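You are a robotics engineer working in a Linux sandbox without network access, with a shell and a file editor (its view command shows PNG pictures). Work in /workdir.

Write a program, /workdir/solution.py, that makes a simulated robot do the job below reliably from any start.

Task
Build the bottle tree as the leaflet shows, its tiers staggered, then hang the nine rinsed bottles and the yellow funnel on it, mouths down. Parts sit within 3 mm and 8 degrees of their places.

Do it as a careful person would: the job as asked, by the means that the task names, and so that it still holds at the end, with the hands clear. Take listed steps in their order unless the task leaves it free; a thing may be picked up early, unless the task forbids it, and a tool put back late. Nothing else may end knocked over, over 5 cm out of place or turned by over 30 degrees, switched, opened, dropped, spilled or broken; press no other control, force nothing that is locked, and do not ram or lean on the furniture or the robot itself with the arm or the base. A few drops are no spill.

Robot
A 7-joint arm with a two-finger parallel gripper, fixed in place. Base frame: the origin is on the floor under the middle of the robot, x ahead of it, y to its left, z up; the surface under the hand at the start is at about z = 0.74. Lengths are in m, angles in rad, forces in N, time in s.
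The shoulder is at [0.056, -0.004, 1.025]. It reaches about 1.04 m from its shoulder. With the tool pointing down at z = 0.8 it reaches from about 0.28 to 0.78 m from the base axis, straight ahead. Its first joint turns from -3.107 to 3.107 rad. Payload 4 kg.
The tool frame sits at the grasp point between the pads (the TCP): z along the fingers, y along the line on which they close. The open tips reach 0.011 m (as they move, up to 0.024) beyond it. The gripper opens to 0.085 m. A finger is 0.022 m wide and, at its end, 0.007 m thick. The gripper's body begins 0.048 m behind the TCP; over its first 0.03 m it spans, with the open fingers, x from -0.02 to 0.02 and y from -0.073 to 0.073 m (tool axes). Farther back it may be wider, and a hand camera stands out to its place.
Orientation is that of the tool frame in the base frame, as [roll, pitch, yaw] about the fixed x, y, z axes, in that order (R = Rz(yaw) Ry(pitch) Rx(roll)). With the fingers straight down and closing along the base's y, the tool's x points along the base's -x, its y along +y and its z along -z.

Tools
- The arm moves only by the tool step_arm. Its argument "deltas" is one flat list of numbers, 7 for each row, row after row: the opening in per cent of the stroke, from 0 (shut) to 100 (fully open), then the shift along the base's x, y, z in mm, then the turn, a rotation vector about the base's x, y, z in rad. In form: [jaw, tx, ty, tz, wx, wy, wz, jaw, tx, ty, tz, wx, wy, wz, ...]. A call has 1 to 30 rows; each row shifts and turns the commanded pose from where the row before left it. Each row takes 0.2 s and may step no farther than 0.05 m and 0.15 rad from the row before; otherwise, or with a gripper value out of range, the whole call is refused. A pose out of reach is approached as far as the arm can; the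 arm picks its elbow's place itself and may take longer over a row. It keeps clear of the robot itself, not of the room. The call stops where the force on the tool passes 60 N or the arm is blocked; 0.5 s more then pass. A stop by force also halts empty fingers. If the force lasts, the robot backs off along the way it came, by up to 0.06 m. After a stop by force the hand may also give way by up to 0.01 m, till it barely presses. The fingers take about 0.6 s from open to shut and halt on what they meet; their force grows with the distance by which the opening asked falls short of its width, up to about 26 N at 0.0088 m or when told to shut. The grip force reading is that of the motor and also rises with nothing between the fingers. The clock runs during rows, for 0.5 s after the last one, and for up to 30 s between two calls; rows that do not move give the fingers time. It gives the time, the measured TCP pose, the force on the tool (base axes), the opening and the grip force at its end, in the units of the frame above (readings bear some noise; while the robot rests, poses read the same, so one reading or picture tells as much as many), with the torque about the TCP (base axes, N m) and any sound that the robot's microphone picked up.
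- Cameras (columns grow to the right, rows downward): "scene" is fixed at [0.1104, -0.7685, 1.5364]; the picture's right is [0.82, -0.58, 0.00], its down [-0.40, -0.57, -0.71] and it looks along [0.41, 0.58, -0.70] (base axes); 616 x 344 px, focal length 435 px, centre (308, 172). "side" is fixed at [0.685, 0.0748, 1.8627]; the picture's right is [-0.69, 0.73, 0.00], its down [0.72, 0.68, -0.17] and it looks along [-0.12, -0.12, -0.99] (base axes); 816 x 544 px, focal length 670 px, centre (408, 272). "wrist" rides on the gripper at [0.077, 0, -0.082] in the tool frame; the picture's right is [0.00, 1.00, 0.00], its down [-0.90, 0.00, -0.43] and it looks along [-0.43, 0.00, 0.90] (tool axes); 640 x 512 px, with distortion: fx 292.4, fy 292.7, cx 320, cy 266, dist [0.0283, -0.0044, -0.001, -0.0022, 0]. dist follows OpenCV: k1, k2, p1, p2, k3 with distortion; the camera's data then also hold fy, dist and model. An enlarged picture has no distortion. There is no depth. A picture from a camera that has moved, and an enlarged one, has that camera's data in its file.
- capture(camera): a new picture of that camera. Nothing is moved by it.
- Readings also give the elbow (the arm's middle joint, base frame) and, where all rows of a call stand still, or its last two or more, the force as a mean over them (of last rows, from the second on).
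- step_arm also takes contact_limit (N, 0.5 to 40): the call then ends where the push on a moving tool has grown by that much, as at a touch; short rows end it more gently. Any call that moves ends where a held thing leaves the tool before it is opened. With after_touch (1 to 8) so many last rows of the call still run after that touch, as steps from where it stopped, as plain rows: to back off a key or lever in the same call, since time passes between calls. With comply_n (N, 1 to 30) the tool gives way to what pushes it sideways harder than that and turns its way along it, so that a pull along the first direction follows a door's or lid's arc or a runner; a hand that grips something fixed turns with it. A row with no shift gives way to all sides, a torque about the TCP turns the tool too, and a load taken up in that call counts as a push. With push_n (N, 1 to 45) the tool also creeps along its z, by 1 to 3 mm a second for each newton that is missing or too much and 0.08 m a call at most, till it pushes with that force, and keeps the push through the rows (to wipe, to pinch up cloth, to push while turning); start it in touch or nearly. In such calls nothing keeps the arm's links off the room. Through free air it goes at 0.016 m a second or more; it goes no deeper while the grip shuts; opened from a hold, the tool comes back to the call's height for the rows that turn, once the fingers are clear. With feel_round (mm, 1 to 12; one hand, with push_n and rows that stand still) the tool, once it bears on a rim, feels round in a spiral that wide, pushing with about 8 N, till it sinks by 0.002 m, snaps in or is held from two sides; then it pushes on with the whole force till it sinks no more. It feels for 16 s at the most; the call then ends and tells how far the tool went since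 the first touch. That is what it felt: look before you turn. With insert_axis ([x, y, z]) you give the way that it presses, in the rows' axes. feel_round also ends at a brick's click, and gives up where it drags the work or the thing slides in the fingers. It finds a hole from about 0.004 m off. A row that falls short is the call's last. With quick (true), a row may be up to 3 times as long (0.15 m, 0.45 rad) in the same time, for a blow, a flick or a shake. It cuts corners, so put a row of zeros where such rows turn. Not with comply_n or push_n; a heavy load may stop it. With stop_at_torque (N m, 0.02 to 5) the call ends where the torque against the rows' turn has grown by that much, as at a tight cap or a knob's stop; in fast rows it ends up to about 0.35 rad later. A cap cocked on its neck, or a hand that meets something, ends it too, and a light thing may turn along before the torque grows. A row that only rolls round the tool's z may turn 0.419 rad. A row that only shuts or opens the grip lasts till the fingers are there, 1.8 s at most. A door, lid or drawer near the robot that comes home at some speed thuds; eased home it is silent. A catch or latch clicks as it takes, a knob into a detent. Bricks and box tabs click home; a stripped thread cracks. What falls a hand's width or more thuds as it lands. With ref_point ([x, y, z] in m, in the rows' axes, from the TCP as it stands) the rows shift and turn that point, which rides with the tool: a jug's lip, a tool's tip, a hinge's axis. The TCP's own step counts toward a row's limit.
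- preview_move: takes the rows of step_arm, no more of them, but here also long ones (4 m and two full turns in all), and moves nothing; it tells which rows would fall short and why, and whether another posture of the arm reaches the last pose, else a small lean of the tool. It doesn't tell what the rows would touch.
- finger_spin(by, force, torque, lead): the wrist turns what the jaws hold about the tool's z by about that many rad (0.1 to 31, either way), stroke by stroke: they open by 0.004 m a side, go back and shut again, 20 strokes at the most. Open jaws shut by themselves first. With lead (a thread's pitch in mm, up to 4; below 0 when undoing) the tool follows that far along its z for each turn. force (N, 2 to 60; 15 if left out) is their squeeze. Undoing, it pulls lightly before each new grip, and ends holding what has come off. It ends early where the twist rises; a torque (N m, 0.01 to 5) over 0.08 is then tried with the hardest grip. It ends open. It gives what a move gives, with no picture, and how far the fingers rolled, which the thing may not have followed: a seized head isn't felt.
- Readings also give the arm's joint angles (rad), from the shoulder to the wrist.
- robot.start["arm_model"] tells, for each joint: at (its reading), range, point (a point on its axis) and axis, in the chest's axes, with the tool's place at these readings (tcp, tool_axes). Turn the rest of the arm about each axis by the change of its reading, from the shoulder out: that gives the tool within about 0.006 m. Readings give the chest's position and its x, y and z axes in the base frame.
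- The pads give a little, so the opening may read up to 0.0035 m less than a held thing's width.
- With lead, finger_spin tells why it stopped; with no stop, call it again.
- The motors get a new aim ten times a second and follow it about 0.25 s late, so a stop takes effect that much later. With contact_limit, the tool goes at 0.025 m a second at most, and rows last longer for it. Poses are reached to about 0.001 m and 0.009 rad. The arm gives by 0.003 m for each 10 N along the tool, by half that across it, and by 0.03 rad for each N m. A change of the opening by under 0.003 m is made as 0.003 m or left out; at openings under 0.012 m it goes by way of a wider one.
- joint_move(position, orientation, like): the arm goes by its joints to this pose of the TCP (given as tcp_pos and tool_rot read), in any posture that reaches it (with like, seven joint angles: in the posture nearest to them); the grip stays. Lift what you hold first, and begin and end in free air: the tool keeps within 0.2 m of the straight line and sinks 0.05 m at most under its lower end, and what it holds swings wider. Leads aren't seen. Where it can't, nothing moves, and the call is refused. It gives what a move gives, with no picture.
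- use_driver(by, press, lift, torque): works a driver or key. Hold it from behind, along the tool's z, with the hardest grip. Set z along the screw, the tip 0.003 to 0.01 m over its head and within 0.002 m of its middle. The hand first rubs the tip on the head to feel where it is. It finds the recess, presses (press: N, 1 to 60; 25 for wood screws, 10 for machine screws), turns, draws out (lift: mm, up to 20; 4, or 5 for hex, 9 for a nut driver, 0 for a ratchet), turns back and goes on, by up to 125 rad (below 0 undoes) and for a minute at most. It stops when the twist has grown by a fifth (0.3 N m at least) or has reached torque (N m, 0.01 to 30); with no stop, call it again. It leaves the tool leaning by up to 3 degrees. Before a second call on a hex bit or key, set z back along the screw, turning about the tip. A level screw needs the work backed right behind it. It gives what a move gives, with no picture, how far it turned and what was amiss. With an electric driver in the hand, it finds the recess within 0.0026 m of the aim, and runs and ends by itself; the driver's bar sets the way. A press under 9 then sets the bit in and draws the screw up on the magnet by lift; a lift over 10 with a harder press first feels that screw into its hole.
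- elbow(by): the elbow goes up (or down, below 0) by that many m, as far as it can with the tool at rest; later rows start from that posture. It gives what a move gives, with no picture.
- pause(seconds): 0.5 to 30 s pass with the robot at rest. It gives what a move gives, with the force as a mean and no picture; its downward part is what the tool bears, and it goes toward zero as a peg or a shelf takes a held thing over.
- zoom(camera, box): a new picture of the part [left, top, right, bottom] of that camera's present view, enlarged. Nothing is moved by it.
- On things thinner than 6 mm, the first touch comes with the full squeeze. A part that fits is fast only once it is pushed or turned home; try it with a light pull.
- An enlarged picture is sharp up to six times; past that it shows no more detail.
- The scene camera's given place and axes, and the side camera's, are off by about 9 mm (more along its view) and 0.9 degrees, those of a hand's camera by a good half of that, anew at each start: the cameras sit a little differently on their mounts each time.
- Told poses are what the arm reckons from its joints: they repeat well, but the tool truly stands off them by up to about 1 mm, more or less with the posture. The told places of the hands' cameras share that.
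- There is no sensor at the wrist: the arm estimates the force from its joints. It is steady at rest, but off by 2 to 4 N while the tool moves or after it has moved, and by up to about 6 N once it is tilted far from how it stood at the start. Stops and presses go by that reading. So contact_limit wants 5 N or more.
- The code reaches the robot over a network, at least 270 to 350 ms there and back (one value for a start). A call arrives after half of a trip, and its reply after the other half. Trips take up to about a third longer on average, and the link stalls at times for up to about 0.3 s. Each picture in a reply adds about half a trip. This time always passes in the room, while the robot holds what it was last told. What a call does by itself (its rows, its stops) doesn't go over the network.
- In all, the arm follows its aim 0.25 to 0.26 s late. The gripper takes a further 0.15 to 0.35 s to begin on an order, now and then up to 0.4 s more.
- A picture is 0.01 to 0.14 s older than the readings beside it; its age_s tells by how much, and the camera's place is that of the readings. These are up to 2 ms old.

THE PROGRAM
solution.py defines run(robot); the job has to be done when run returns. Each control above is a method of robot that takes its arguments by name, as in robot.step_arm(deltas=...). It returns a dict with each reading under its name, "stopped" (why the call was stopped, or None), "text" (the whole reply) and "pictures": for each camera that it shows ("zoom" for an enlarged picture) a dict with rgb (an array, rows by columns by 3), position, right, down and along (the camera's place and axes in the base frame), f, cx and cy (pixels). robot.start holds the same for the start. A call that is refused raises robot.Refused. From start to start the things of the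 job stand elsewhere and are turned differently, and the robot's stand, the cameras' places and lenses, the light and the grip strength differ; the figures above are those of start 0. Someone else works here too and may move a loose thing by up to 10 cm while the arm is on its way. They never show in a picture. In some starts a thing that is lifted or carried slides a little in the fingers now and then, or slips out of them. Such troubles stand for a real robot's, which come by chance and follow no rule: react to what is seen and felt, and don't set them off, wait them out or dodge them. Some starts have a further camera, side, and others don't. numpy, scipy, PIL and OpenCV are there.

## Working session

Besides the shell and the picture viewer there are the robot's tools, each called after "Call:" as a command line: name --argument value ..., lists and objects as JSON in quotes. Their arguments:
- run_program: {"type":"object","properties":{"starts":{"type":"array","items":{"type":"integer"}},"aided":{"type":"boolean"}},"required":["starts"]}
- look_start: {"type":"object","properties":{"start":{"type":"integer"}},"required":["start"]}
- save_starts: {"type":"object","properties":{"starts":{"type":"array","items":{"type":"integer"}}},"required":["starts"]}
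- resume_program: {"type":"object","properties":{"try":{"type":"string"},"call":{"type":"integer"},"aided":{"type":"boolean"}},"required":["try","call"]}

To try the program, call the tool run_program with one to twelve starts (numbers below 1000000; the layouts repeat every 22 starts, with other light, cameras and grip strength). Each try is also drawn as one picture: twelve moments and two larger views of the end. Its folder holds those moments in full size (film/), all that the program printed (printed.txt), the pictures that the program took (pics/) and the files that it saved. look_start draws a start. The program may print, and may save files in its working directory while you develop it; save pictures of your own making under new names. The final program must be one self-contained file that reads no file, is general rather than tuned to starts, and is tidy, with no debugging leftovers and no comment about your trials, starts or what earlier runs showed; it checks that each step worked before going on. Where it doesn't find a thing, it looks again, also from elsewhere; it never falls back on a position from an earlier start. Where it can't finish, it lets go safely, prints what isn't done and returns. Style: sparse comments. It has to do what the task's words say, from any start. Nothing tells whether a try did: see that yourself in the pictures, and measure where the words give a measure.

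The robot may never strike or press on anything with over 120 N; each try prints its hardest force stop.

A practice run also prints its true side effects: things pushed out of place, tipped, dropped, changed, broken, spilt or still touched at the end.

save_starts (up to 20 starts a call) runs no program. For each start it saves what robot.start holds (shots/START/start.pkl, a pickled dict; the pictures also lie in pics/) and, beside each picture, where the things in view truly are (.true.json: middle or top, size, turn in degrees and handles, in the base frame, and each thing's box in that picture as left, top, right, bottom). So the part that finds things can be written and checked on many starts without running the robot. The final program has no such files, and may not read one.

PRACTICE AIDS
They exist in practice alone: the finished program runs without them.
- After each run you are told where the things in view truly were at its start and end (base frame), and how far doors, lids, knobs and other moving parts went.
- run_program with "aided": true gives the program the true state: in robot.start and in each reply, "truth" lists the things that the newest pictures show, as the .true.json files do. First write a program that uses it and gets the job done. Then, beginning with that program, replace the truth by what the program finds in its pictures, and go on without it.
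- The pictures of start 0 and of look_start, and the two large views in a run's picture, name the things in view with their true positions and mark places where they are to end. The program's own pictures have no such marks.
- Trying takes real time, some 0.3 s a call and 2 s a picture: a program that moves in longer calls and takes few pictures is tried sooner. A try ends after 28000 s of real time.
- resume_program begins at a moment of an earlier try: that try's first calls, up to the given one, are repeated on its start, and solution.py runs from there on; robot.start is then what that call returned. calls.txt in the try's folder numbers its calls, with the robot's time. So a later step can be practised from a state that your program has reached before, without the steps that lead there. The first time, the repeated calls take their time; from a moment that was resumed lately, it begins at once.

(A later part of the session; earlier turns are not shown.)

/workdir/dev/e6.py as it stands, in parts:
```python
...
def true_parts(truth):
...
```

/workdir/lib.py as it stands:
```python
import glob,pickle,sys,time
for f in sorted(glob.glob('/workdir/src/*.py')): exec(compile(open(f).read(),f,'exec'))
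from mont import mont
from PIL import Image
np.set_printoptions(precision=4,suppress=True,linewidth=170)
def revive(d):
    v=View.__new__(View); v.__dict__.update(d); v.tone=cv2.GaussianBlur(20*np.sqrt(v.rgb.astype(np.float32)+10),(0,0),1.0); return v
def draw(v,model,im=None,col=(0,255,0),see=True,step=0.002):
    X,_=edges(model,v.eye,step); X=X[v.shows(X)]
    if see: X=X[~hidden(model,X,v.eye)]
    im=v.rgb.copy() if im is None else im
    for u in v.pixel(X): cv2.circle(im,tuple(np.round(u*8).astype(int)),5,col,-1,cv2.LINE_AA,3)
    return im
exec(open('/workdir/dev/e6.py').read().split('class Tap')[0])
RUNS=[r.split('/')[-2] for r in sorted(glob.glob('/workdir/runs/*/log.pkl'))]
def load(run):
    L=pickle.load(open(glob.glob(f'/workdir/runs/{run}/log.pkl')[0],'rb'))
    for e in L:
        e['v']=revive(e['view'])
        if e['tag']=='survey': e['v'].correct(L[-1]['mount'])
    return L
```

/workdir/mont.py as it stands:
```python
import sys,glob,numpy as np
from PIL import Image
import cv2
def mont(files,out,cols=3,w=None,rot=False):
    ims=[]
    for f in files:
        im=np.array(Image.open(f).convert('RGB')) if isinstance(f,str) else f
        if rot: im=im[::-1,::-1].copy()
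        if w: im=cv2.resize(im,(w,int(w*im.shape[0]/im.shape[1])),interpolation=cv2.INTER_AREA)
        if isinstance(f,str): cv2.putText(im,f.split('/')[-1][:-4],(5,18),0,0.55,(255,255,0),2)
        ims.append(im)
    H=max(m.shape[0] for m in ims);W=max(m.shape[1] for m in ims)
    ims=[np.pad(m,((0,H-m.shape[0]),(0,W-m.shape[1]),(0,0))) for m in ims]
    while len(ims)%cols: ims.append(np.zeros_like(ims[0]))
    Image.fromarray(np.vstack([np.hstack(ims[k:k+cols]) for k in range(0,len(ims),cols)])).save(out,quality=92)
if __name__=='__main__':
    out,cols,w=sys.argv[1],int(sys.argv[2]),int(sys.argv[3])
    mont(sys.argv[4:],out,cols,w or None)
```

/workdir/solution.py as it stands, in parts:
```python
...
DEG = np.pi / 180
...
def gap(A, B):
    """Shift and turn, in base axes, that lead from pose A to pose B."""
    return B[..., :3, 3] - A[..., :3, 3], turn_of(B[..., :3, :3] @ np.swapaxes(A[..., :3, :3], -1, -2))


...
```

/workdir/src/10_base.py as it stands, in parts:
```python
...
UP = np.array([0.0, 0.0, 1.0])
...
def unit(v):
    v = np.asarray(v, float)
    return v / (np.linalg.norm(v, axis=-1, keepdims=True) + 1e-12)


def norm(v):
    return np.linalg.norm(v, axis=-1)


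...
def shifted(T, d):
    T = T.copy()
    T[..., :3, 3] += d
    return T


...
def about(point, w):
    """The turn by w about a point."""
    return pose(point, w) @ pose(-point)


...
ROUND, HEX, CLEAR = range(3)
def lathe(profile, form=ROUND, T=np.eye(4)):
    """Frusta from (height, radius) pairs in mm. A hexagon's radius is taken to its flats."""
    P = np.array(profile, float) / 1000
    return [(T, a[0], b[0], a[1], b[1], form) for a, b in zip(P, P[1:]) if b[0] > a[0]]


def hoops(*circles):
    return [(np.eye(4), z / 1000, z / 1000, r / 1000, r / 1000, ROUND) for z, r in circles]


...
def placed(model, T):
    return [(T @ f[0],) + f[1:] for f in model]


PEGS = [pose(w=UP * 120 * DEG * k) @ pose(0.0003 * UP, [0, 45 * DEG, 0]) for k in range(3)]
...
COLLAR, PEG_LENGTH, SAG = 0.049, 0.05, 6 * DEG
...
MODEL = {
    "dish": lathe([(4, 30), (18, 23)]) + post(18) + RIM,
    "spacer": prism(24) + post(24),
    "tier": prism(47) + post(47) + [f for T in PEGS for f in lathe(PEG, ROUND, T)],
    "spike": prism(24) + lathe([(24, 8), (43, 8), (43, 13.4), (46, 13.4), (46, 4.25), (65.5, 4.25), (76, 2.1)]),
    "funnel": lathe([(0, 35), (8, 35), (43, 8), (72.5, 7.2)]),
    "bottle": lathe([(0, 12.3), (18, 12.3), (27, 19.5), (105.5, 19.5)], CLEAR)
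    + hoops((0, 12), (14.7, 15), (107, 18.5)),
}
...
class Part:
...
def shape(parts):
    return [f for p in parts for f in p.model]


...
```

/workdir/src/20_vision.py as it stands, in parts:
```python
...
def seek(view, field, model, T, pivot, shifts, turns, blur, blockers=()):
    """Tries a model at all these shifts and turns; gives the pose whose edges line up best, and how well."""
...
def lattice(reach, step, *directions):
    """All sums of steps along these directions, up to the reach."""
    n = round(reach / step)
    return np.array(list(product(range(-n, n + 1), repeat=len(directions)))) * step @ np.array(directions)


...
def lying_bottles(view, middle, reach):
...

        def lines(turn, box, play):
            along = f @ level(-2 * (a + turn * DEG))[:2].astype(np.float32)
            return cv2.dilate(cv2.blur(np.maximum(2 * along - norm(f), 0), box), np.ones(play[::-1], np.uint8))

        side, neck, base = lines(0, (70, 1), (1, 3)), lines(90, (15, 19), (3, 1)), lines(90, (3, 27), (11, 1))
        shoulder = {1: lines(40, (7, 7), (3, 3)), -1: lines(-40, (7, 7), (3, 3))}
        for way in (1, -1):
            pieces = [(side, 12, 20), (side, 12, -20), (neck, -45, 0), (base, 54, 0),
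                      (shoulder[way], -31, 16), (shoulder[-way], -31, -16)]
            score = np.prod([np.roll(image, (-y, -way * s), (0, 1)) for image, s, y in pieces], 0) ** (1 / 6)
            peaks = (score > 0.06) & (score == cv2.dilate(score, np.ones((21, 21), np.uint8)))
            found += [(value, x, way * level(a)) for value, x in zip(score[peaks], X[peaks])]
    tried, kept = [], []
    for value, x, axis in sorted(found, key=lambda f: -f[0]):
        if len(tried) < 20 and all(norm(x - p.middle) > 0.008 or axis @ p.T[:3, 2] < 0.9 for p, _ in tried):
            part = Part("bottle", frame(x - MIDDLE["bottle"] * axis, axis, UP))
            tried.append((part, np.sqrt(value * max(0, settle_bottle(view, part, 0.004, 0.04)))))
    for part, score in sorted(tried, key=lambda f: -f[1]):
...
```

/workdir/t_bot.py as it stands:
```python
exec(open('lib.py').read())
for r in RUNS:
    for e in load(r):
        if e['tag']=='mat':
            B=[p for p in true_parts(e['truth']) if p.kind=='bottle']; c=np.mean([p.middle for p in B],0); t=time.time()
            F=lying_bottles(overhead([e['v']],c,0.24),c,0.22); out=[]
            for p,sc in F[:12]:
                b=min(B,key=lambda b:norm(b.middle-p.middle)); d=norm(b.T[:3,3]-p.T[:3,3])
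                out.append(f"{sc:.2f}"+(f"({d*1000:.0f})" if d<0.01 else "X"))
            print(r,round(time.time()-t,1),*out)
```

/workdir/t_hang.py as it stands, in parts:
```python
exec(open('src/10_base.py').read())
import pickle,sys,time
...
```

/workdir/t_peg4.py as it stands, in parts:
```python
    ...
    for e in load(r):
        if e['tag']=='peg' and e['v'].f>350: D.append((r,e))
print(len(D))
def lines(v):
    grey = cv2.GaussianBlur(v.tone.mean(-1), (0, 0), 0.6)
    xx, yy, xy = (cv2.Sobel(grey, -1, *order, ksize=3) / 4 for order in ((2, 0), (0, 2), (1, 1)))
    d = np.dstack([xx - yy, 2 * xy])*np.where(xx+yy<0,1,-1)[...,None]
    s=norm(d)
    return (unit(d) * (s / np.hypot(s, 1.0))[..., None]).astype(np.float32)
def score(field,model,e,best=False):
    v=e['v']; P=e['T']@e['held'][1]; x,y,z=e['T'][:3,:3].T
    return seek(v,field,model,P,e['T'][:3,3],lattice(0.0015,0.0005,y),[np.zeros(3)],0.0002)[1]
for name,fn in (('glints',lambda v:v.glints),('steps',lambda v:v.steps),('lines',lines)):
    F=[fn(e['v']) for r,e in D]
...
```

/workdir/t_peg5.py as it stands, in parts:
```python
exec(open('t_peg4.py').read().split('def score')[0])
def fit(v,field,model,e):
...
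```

View /workdir/pics/a.jpg

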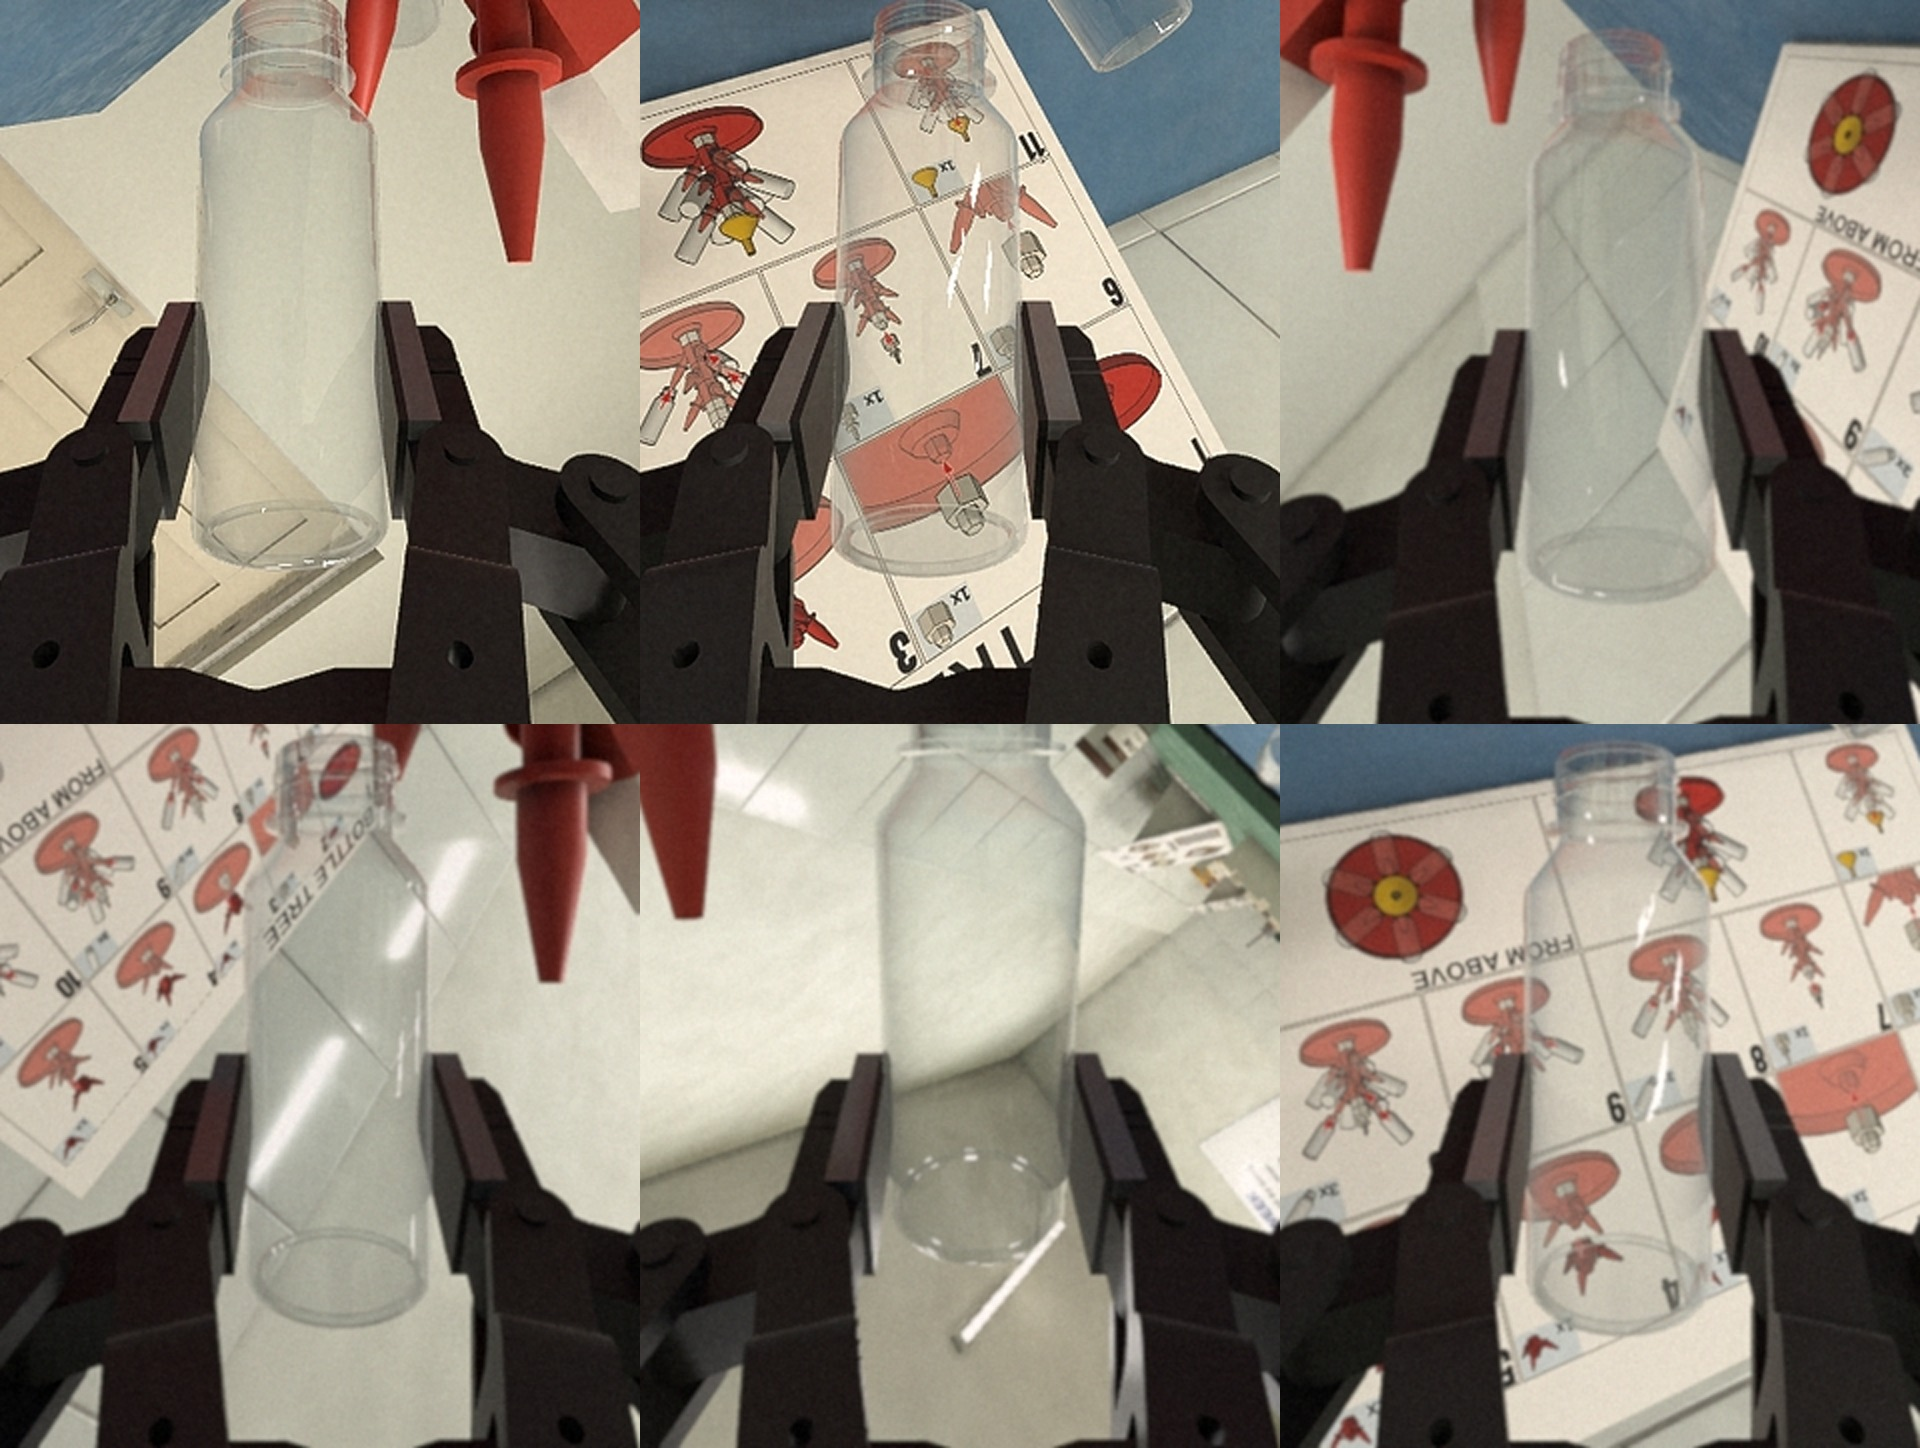

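```bash
cd /workdir && cat > t_peg7.py <<'E'
exec(open('t_peg4.py').read().split('for name,fn')[0].replace("e['v'].f>350","e['v'].f<350"))
for name,fn in (('steps',lambda v:v.steps),('lines',lines)):
    F=[fn(e['v']) for r,e in D]
    print(name)
    for z in (104,105,106,107,108,109):
        print(' base',z,[(R,round(np.mean([score(f,hoops((z,R)),e) for f,(r,e) in zip(F,D)]),2)) for R in (15,16,17,17.5,18,18.5,19)])
E
python3 t_peg7.py | sed 's/np.float64//g'
```

```text
55
steps
 base 104 [(15, (0.16)), (16, (0.16)), (17, (0.15)), (17.5, (0.15)), (18, (0.15)), (18.5, (0.16)), (19, (0.17))]
 base 105 [(15, (0.25)), (16, (0.3)), (17, (0.32)), (17.5, (0.3)), (18, (0.29)), (18.5, (0.28)), (19, (0.26))]
 base 106 [(15, (0.29)), (16, (0.33)), (17, (0.36)), (17.5, (0.35)), (18, (0.37)), (18.5, (0.38)), (19, (0.38))]
 base 107 [(15, (0.3)), (16, (0.34)), (17, (0.38)), (17.5, (0.38)), (18, (0.39)), (18.5, (0.4)), (19, (0.39))]
 base 108 [(15, (0.29)), (16, (0.32)), (17, (0.35)), (17.5, (0.33)), (18, (0.32)), (18.5, (0.3)), (19, (0.28))]
 base 109 [(15, (0.2)), (16, (0.23)), (17, (0.25)), (17.5, (0.24)), (18, (0.2)), (18.5, (0.18)), (19, (0.17))]
lines
 base 104 [(15, (0.24)), (16, (0.24)), (17, (0.25)), (17.5, (0.24)), (18, (0.23)), (18.5, (0.23)), (19, (0.23))]
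 base 105 [(15, (0.35)), (16, (0.41)), (17, (0.42)), (17.5, (0.42)), (18, (0.4)), (18.5, (0.38)), (19, (0.35))]
 base 106 [(15, (0.41)), (16, (0.46)), (17, (0.46)), (17.5, (0.47)), (18, (0.47)), (18.5, (0.47)), (19, (0.46))]
 base 107 [(15, (0.42)), (16, (0.46)), (17, (0.49)), (17.5, (0.49)), (18, (0.5)), (18.5, (0.49)), (19, (0.48))]
 base 108 [(15, (0.38)), (16, (0.43)), (17, (0.45)), (17.5, (0.45)), (18, (0.44)), (18.5, (0.42)), (19, (0.39))]
 base 109 [(15, (0.28)), (16, (0.32)), (17, (0.32)), (17.5, (0.32)), (18, (0.31)), (18.5, (0.28)), (19, (0.26))]
```

```bash
cd /workdir && cat > t_peg8.py <<'E'
exec(open('t_peg4.py').read().split('def score')[0].replace("e['v'].f>350","e['v'].f<350"))
def fit(v,field,model,e):
    P=e['T']@e['held'][1]; y=e['T'][:3,1]; z=P[:3,2]; x=np.cross(y,z)
    P=shifted(P,0.0033*x-0.0021*z)
    sh=(lattice(0.009,0.001,x,z)+lattice(0.0016,0.0008,y)[:,None]).reshape(-1,3)
    T,s=seek(v,field,model,P,P[:3,3]+0.06*z,sh,lattice(0.12,0.03,y),0.0005)
    sh=(lattice(0.002,0.0005,x,z)+lattice(0.0009,0.0003,y)[:,None]).reshape(-1,3)
    T,s=seek(v,field,model,T,T[:3,3]+0.06*z,sh,(lattice(0.03,0.01,y)+lattice(0.01,0.01,x)[:,None]).reshape(-1,3),0.0002)
    d,w=gap(e['T']@e['held'][1],T)
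    return [d@x*1000,d@y*1000,d@z*1000,w@y/DEG,s]
for extra in ((),((106.3,17),(0,10.8))):
  model=lathe([(0,12.1),(18,12.1),(26.5,18.8),(105.5,18.8)],CLEAR)+hoops((-.2,11.8),(14,14.8),(107,18.3),*extra)
  for name,fn in (('steps',lambda v:v.steps),('lines',lines),('both',lambda v:(lines(v)+v.steps)/2)):
    t=time.time(); R=np.array([fit(e['v'],fn(e['v']),model,e) for r,e in D])
    print(name,'mean',R.mean(0).round(2),'std',R.std(0).round(2),'max',np.abs(R).max(0).round(2),'min s',R[:,4].min().round(2),round((time.time()-t)/len(D),2))
for (r,e),x in zip(D,R): print(r,x.round(1))
E
python3 t_peg8.py
```

```text
55
steps mean [-1.34  0.08  0.17  1.21  0.51] std [1.47 0.75 1.12 1.42 0.06] max [4.5  2.2  5.52 4.58 0.67] min s 0.39 0.34
lines mean [-0.    0.17  0.02 -0.05  0.53] std [2.63 0.92 0.95 2.17 0.06] max [6.4  2.   2.86 5.16 0.68] min s 0.42 0.34
both mean [-1.06  0.08  0.    0.74  0.49] std [1.55 0.72 0.77 1.45 0.05] max [4.9  1.6  2.96 3.44 0.66] min s 0.4 0.35
steps mean [-1.02  0.01 -0.19  0.66  0.46] std [1.8  0.72 1.01 1.57 0.05] max [4.6  1.6  2.94 4.01 0.61] min s 0.37 0.46
lines mean [-1.24  0.14  0.24  0.69  0.51] std [2.46 0.9  0.92 2.05 0.05] max [5.3  1.9  3.14 5.73 0.65] min s 0.41 0.48
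both mean [-1.46  0.04 -0.03  0.88  0.46] std [2.02 0.75 0.87 1.85 0.05] max [5.2  1.9  2.54 5.16 0.62] min s 0.37 0.45
009_start0 [ 1.8 -0.3 -1.5 -2.9  0.4]
009_start0 [-1.2 -1.9 -0.6 -0.   0.5]
009_start0 [-3.7 -0.   1.4  2.9  0.4]
009_start0 [-3.  -0.3 -0.5  1.7  0.5]
009_start0 [-3.1  1.3  0.5  2.3  0.4]
009_start0 [ 3.   1.9 -1.1 -1.1  0.4]
009_start0 [-3.8  1.1  0.5  3.4  0.5]
009_start0 [-0.2  1.3 -0.5 -0.   0.4]
009_start0 [-5.1 -1.1 -0.1  2.3  0.5]
010_start2 [-2.  -0.3 -0.1  1.7  0.5]
010_start2 [-3.4 -1.1  2.   4.   0.4]
010_start2 [ 0.1 -0.6 -0.1 -1.7  0.5]
010_start2 [-3.2 -0.8  0.4  2.9  0.4]
010_start2 [-2.6 -0.  -0.6  2.3  0.5]
010_start2 [-3.8  1.4 -0.   3.4  0.5]
010_start2 [-0.8  0.5 -0.6  0.6  0.4]
010_start2 [-4.2 -0.   0.   2.9  0.4]
010_start2 [-0.3  0.3 -0.6  0.6  0.5]
010_start4 [-1.9 -0.2  0.9  1.1  0.4]
010_start4 [-0.2 -0.  -0.1  0.   0.4]
010_start4 [-0.   0.  -0.1 -1.1  0.5]
010_start4 [-2.   0.5  1.   1.7  0.5]
010_start4 [-3.   0.2  0.   1.7  0.5]
010_start4 [-2.1  0.8  0.9  2.3  0.4]
010_start4 [-5.2  0.6  1.5  2.9  0.4]
010_start4 [ 4.4  0.3  1.  -3.4  0.4]
010_start4 [-4.5 -0.3  0.4  1.7  0.5]
010_start5 [-2.4 -0.5  0.4  1.1  0.5]
010_start5 [-0.  -0.9 -0.6 -1.1  0.5]
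010_start5 [-1.9 -0.6 -0.6  1.1  0.5]
010_start5 [-2.5 -0.1 -0.6  1.7  0.5]
010_start5 [-4.3  1.1  1.   3.4  0.5]
010_start5 [-2.3 -0.  -0.6  0.6  0.4]
010_start5 [-0.2 -0.3 -1.1  0.   0.4]
010_start5 [-0.2  0.  -0.1 -0.   0.4]
010_start5 [-1.2  0.2 -0.6  0.   0.5]
010_start5 [-1.2  0.8 -0.6  0.   0.5]
011_start10 [-0.9 -0.2 -0.1  1.1  0.4]
011_start10 [-3.8  0.8  2.   3.4  0.4]
011_start10 [ 2.7  0.3  2.5 -5.2  0.5]
011_start10 [-2.9 -1.6 -0.1  1.1  0.5]
011_start10 [ 0.5 -0.5 -1.1 -1.1  0.5]
011_start10 [-1.8 -0.3 -0.1  0.6  0.6]
011_start10 [-1.3 -0.5 -1.1  0.6  0.5]
011_start10 [ 2.4  0.6  0.  -3.4  0.4]
011_start10 [-0.9  0.3  0.9  1.1  0.4]
011_start12 [-2.6 -0.5 -0.6  2.3  0.4]
011_start12 [-1.6 -1.1 -0.1  2.3  0.4]
011_start12 [-2.1 -0.3 -0.1  2.3  0.6]
011_start12 [-0.8  0.2 -0.6  0.6  0.5]
011_start12 [-0.3  0.8 -1.1  0.6  0.6]
011_start12 [-0.9 -0.1 -0.6  1.1  0.6]
011_start12 [-0.4  0.7 -1.6  1.1  0.5]
011_start12 [-0.8 -0.3 -0.6  0.6  0.4]
011_start12 [ 1.3  1.1 -0.6 -0.   0.5]
```

```bash
cd /workdir && python3 - <<'E'
import re
s=open('src/10_base.py').read()
s=s.replace('''lathe([(0, 12.3), (18, 12.3), (27, 19.5), (105.5, 19.5)], CLEAR)
    + hoops((0, 12), (14.7, 15), (107, 18.5)),''','''lathe([(0, 12.1), (18, 12.1), (26.5, 18.8), (105.5, 18.8)], CLEAR)
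    + hoops((0, 11.8), (14, 14.8), (107, 18.3)),''')
open('src/10_base.py','w').write(s)
s=open('src/20_vision.py').read()
s=s.replace("score = np.prod([np.roll(image, (-y, -way * s), (0, 1)) for image, s, y in pieces], 0) ** (1 / 6)","score = np.abs(np.prod([np.roll(image, (-y, -way * s), (0, 1)) for image, s, y in pieces], 0)) ** (1 / 6)")
s=s.replace("(side, 12, 20), (side, 12, -20)","(side, 12, 19), (side, 12, -19)").replace("(base, 54, 0)","(base, 53, 0)").replace("-31, 16), (shoulder[-way], -31, -16)","-32, 15), (shoulder[-way], -32, -15)")
open('src/20_vision.py','w').write(s)
E
python3 t_bot.py
cat > t_pick.py <<'E'
exec(open('lib.py').read())
D=[(r,e) for r in RUNS for e in load(r) if e['tag']=='pick bottle']
ims=[]
for name in ('glints','steps'):
  R=[]
  for r,e in D:
    v=e['v']; B=[p for p in true_parts(e['truth']) if p.kind=='bottle']; at=e['T'][:3,3]+0.07*e['T'][:3,2]
    b=min(B,key=lambda b:norm(b.T[:3,3]+.074*b.T[:3,2]-at)); z=b.T[:3,2]; y=np.cross(UP,z); model=MODEL['bottle']; f=getattr(v,name)
    def fit(T):
        T,s=seek(v,f,model,T,b.middle,lattice(0.009,0.001,z,y),lattice(0.08,0.02,UP),0.0006)
        sh=(lattice(0.0012,0.0004,z,y)+lattice(0.004,0.002,unit(b.middle-v.eye))[:,None]).reshape(-1,3)
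        return seek(v,f,model,T,Part('bottle',T).middle,sh,lattice(0.015,0.0075,UP),0.0003)
    T,s=fit(shifted(b.T,0.0033*z+0.0021*y)); d,w=gap(b.T,T)
    wrong=[fit(shifted(b.T,0.034*y))[1],fit(shifted(b.T,0.03*z))[1],fit(about(b.middle,np.pi*UP)@b.T)[1]]
    R.append([d@z*1000,d@y*1000,d[2]*1000,w[2]/DEG,s,*wrong])
    if name=='glints' and len(R)%5==0: ims.append(draw(v,placed(model,T),step=0.006))
  R=np.array(R); print(name,'mean',R.mean(0).round(2),'\nstd',R.std(0).round(2),'\nmax',R.max(0).round(2),'\nmin',R.min(0).round(2))
mont(ims[:9],'pics/a.jpg',3)
E
python3 t_pick.py
```

```text
009_start0 2.1 0.40(0) 0.39(2) 0.36(0) 0.35(0) 0.35(2) 0.34(0) 0.33(2) 0.32(1) 0.27(4) 0.19X 0.15X
010_start2 2.1 0.38(1) 0.36(2) 0.32(2) 0.31(2) 0.31(0) 0.29(1) 0.28(2) 0.28(1) 0.25(4) 0.19X
010_start4 2.2 0.45(2) 0.45(1) 0.38(2) 0.35(2) 0.33(2) 0.31(4) 0.30(2) 0.30(4) 0.27(4)
010_start5 2.2 0.47(2) 0.43(1) 0.42(1) 0.39(2) 0.35(2) 0.31(1) 0.30(7) 0.29(2) 0.27(1) 0.23X 0.18X
011_start10 2.4 0.42(1) 0.42(2) 0.40(2) 0.39(1) 0.34(2) 0.34(2) 0.33(4) 0.31(3) 0.31(5) 0.20X
011_start12 2.4 0.45(2) 0.45(2) 0.39(1) 0.38(1) 0.34(4) 0.34(2) 0.34(2) 0.32(1) 0.27(2) 0.26X
glints mean [ 0.37 -0.04  1.61  0.32  0.44  0.21  0.23  0.22] 
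std [0.64 0.77 0.91 0.34 0.05 0.05 0.03 0.02] 
max [1.67 1.35 3.95 1.15 0.54 0.27 0.3  0.28] 
min [-1.51 -1.52  0.    0.    0.36  0.1   0.16  0.18]
steps mean [ 0.31 -0.31  1.61  0.21  0.47  0.27  0.27  0.27] 
std [0.7  0.84 0.91 0.37 0.06 0.08 0.05 0.05] 
max [1.43 1.22 3.85 1.15 0.6  0.37 0.34 0.35] 
min [-1.3  -1.92 -1.99 -0.43  0.35  0.12  0.15  0.2 ]
```

View /workdir/pics/a.jpg

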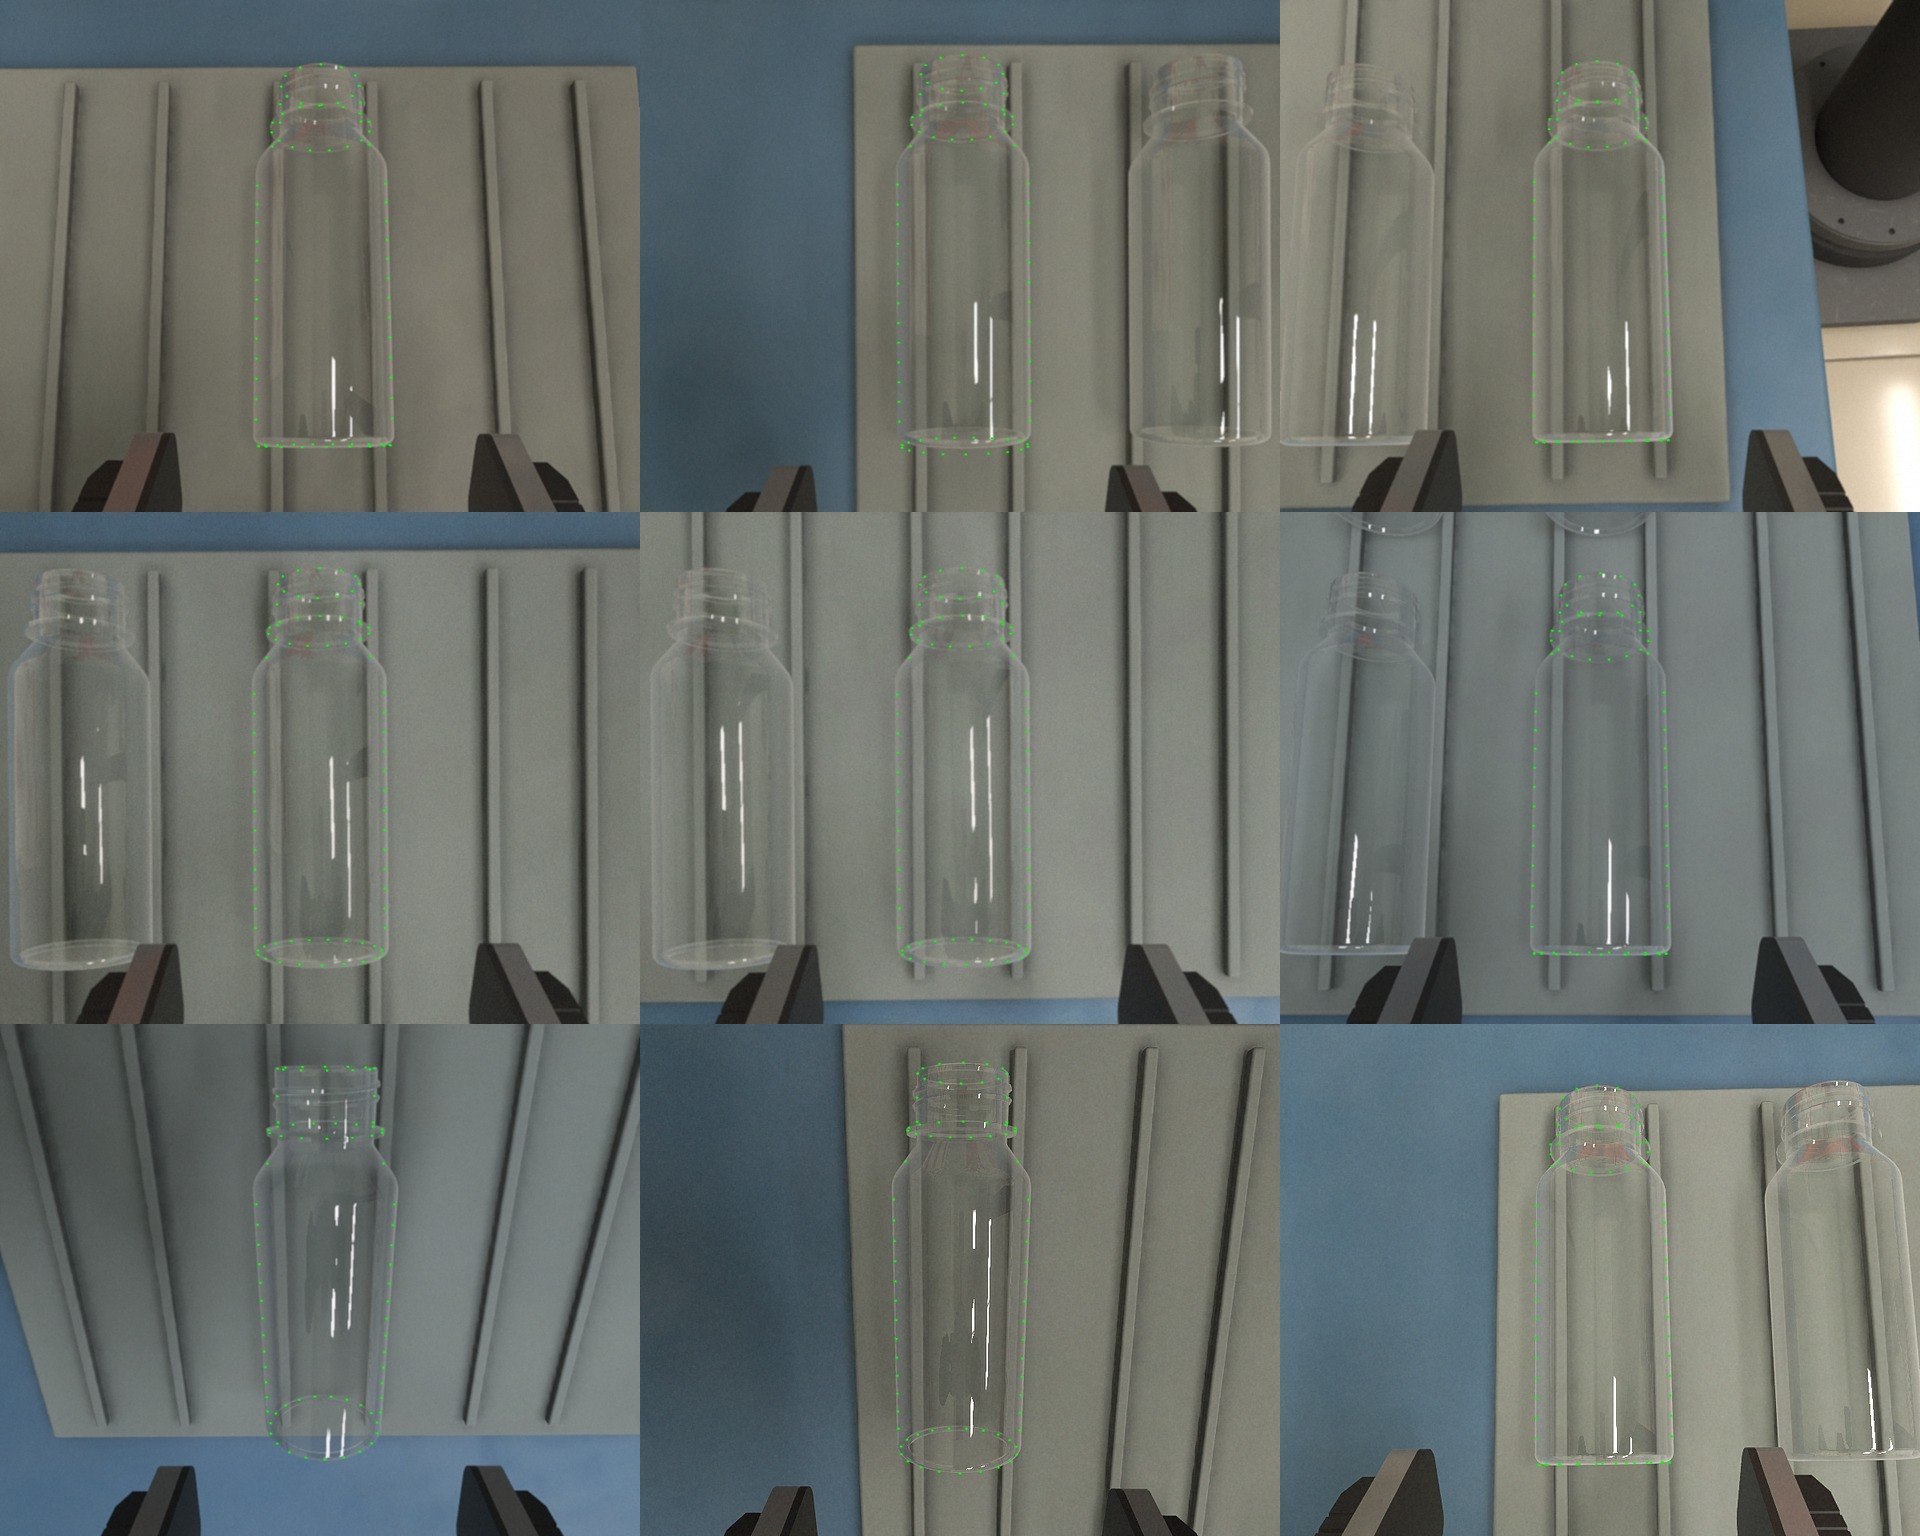

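```bash
cd /workdir && sed -i 's/(26.5, 18.8), (105.5, 18.8)\], CLEAR)/(26.5, 18.8), (106, 18.8)], CLEAR)/; s/hoops((0, 11.8), (14, 14.8), (107, 18.3))/hoops((-0.2, 11.8), (14, 14.8), (107.5, 18.3))/' src/10_base.py && cat > t_hung.py <<'E'
exec(open('lib.py').read())
D=[(r,e) for r in RUNS for e in load(r) if e['tag']=='hung']
ims=[]; model=MODEL['bottle']
def pieces(v,f,T,bl):
    return [seek(v,f,m,T,T[:3,3],np.zeros((1,3)),[np.zeros(3)],0.0004,bl)[1] for m in (model[:2]+model[3:5],model[2:3],model[5:])]
for name in ('glints','steps'):
  R=[]
  for r,e in D:
    v=e['v']; (n,k),P=list(e['hung'].items())[-1]; peg=e['tree'][n][1]@PEGS[k]; x,y,z=peg[:3,:3].T
    P=about(P[:3,3]+0.005*z,SAG*y)@P; bl=shape(Part(*p) for p in e['tree']); f=getattr(v,name)
    def fit(T):
        T,s=seek(v,f,model,T,T[:3,3]+.005*z,lattice(0.012,0.001,z)+0.008*z,lattice(0.075,0.015,x,y),0.0006,bl)
        return seek(v,f,model,T,T[:3,3],lattice(0.0015,0.0005,x,y,z),lattice(0.01,0.01,x,y),0.0004,bl)
    T,s=fit(P); d,w=gap(P,T)
    t=min([t for t in e['truth'] if t['name']=='rinsed bottle'],key=lambda t:norm(t['centre']-Part('bottle',P).middle))
    dt=t['centre']-Part('bottle',P).middle
    W,sw=fit(about(P[:3,3],0.3*y)@shifted(P,0.02*x))
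    R.append([d@z*1000,dt@z*1000,w@y/DEG,t['tilt']-51,s,sw,*pieces(v,f,T,bl),*pieces(v,f,W,bl)])
    if name=='steps' and len(R)%5==0: ims.append(draw(v,placed(model,T),step=0.006))
  R=np.array(R); print(name,'\nmean',R.mean(0).round(2),'\nstd',R.std(0).round(2),'\nmax',R.max(0).round(2),'\nmin',R.min(0).round(2))
print(R[:,:6].round(2))
mont(ims[:9],'pics/a.jpg',3)
E
python3 t_hung.py
```

```text
glints 
mean [ 0.41  0.13  0.67 77.94  0.37  0.11  0.29  0.49  0.29  0.06  0.13  0.14] 
std [1.59 0.84 2.16 0.98 0.08 0.05 0.13 0.14 0.15 0.05 0.1  0.09] 
max [ 3.52  2.65  4.87 79.    0.65  0.24  0.6   0.87  0.74  0.23  0.43  0.37] 
min [-5.   -1.84 -4.87 76.    0.21  0.04  0.    0.24  0.03 -0.04 -0.03 -0.04]
steps 
mean [ 0.32  0.13  0.74 77.94  0.49  0.12  0.33  0.67  0.44  0.04  0.2   0.13] 
std [0.84 0.84 1.87 0.98 0.07 0.06 0.09 0.09 0.11 0.06 0.13 0.12] 
max [ 2.53  2.65  4.87 79.    0.65  0.28  0.48  0.88  0.67  0.16  0.51  0.36] 
min [-1.5  -1.84 -4.87 76.    0.34  0.02  0.    0.37  0.21 -0.11 -0.03 -0.12]
[[ 0.   -0.17 -0.57 79.    0.4   0.11]
 [ 0.52  0.11  2.01 77.    0.47  0.1 ]
 [ 0.01 -0.17  2.01 77.    0.51  0.06]
 [ 0.01  0.27  2.01 78.    0.43  0.06]
 [-0.98 -1.84  1.72 77.    0.52  0.11]
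 [-0.48 -1.17 -4.87 79.    0.34  0.09]
 [-1.5  -1.15  1.15 78.    0.4   0.12]
 [ 0.02 -0.95  4.87 76.    0.45  0.23]
 [-0.49 -1.33  2.01 77.    0.43  0.09]
 [-0.49 -0.34 -0.57 79.    0.48  0.08]
 [ 1.5   0.73  0.86 77.    0.59  0.1 ]
 [ 1.01  0.82  0.29 79.    0.6   0.1 ]
 [ 0.01 -0.06  0.29 79.    0.49  0.06]
 [ 1.01  0.04 -4.01 78.    0.56  0.13]
 [ 0.51  0.07  2.86 77.    0.53  0.06]
 [ 0.5   0.04  0.57 79.    0.5   0.2 ]
 [ 0.   -0.24 -1.43 79.    0.43  0.12]
 [ 1.    0.88  0.29 79.    0.48  0.08]
 [ 0.01 -0.27  1.15 77.    0.48  0.08]
 [ 0.    0.4  -0.57 79.    0.39  0.16]
 [ 0.01  0.26 -0.57 79.    0.5   0.1 ]
 [ 0.51 -0.67  2.86 77.    0.5   0.24]
 [ 0.   -0.14  0.29 79.    0.44  0.18]
 [ 1.    0.13  0.57 79.    0.54  0.17]
 [ 0.   -0.63  1.15 77.    0.49  0.19]
 [ 0.51 -0.31  2.86 76.    0.35  0.13]
 [ 0.5   0.42  1.15 77.    0.46  0.03]
 [-0.49  0.21  1.15 77.    0.47  0.08]
 [ 1.51  1.87  2.01 77.    0.52  0.13]
 [ 0.52  0.3   1.15 77.    0.53  0.16]
 [-1.   -0.    0.57 79.    0.56  0.24]
 [ 0.01 -0.95  3.15 79.    0.58  0.14]
 [ 0.    0.81  0.29 79.    0.45  0.23]
 [-0.5   0.27 -0.57 79.    0.45  0.11]
 [ 0.01  0.09  2.01 77.    0.46  0.17]
 [ 0.01  0.08  0.29 78.    0.41  0.04]
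 [ 0.51 -0.41  0.29 78.    0.54  0.13]
 [ 2.01  1.02  2.86 77.    0.58  0.05]
 [ 0.   -0.09  1.15 78.    0.54  0.09]
 [ 0.51  0.82  2.86 77.    0.52  0.18]
 [ 0.01 -0.24  1.15 78.    0.49  0.12]
 [ 0.    0.18  1.72 78.    0.47  0.23]
 [-1.   -0.24  0.29 79.    0.41  0.12]
 [ 0.52  0.35  2.01 77.    0.47  0.05]
 [ 0.5   1.93 -0.57 78.    0.51  0.02]
 [ 0.5  -0.12  0.   78.    0.46  0.11]
 [ 2.51  0.78  0.29 79.    0.65  0.08]
 [-0.48  0.75 -4.3  79.    0.49  0.06]
 [ 2.5   2.65 -2.29 79.    0.58  0.11]
 [ 0.5  -0.76 -0.57 79.    0.62  0.06]
 [ 1.01  2.03  3.15 78.    0.52  0.28]
 [ 0.01 -0.64 -0.86 76.    0.45  0.11]
 [ 2.53  1.3   3.72 77.    0.42  0.19]]
```

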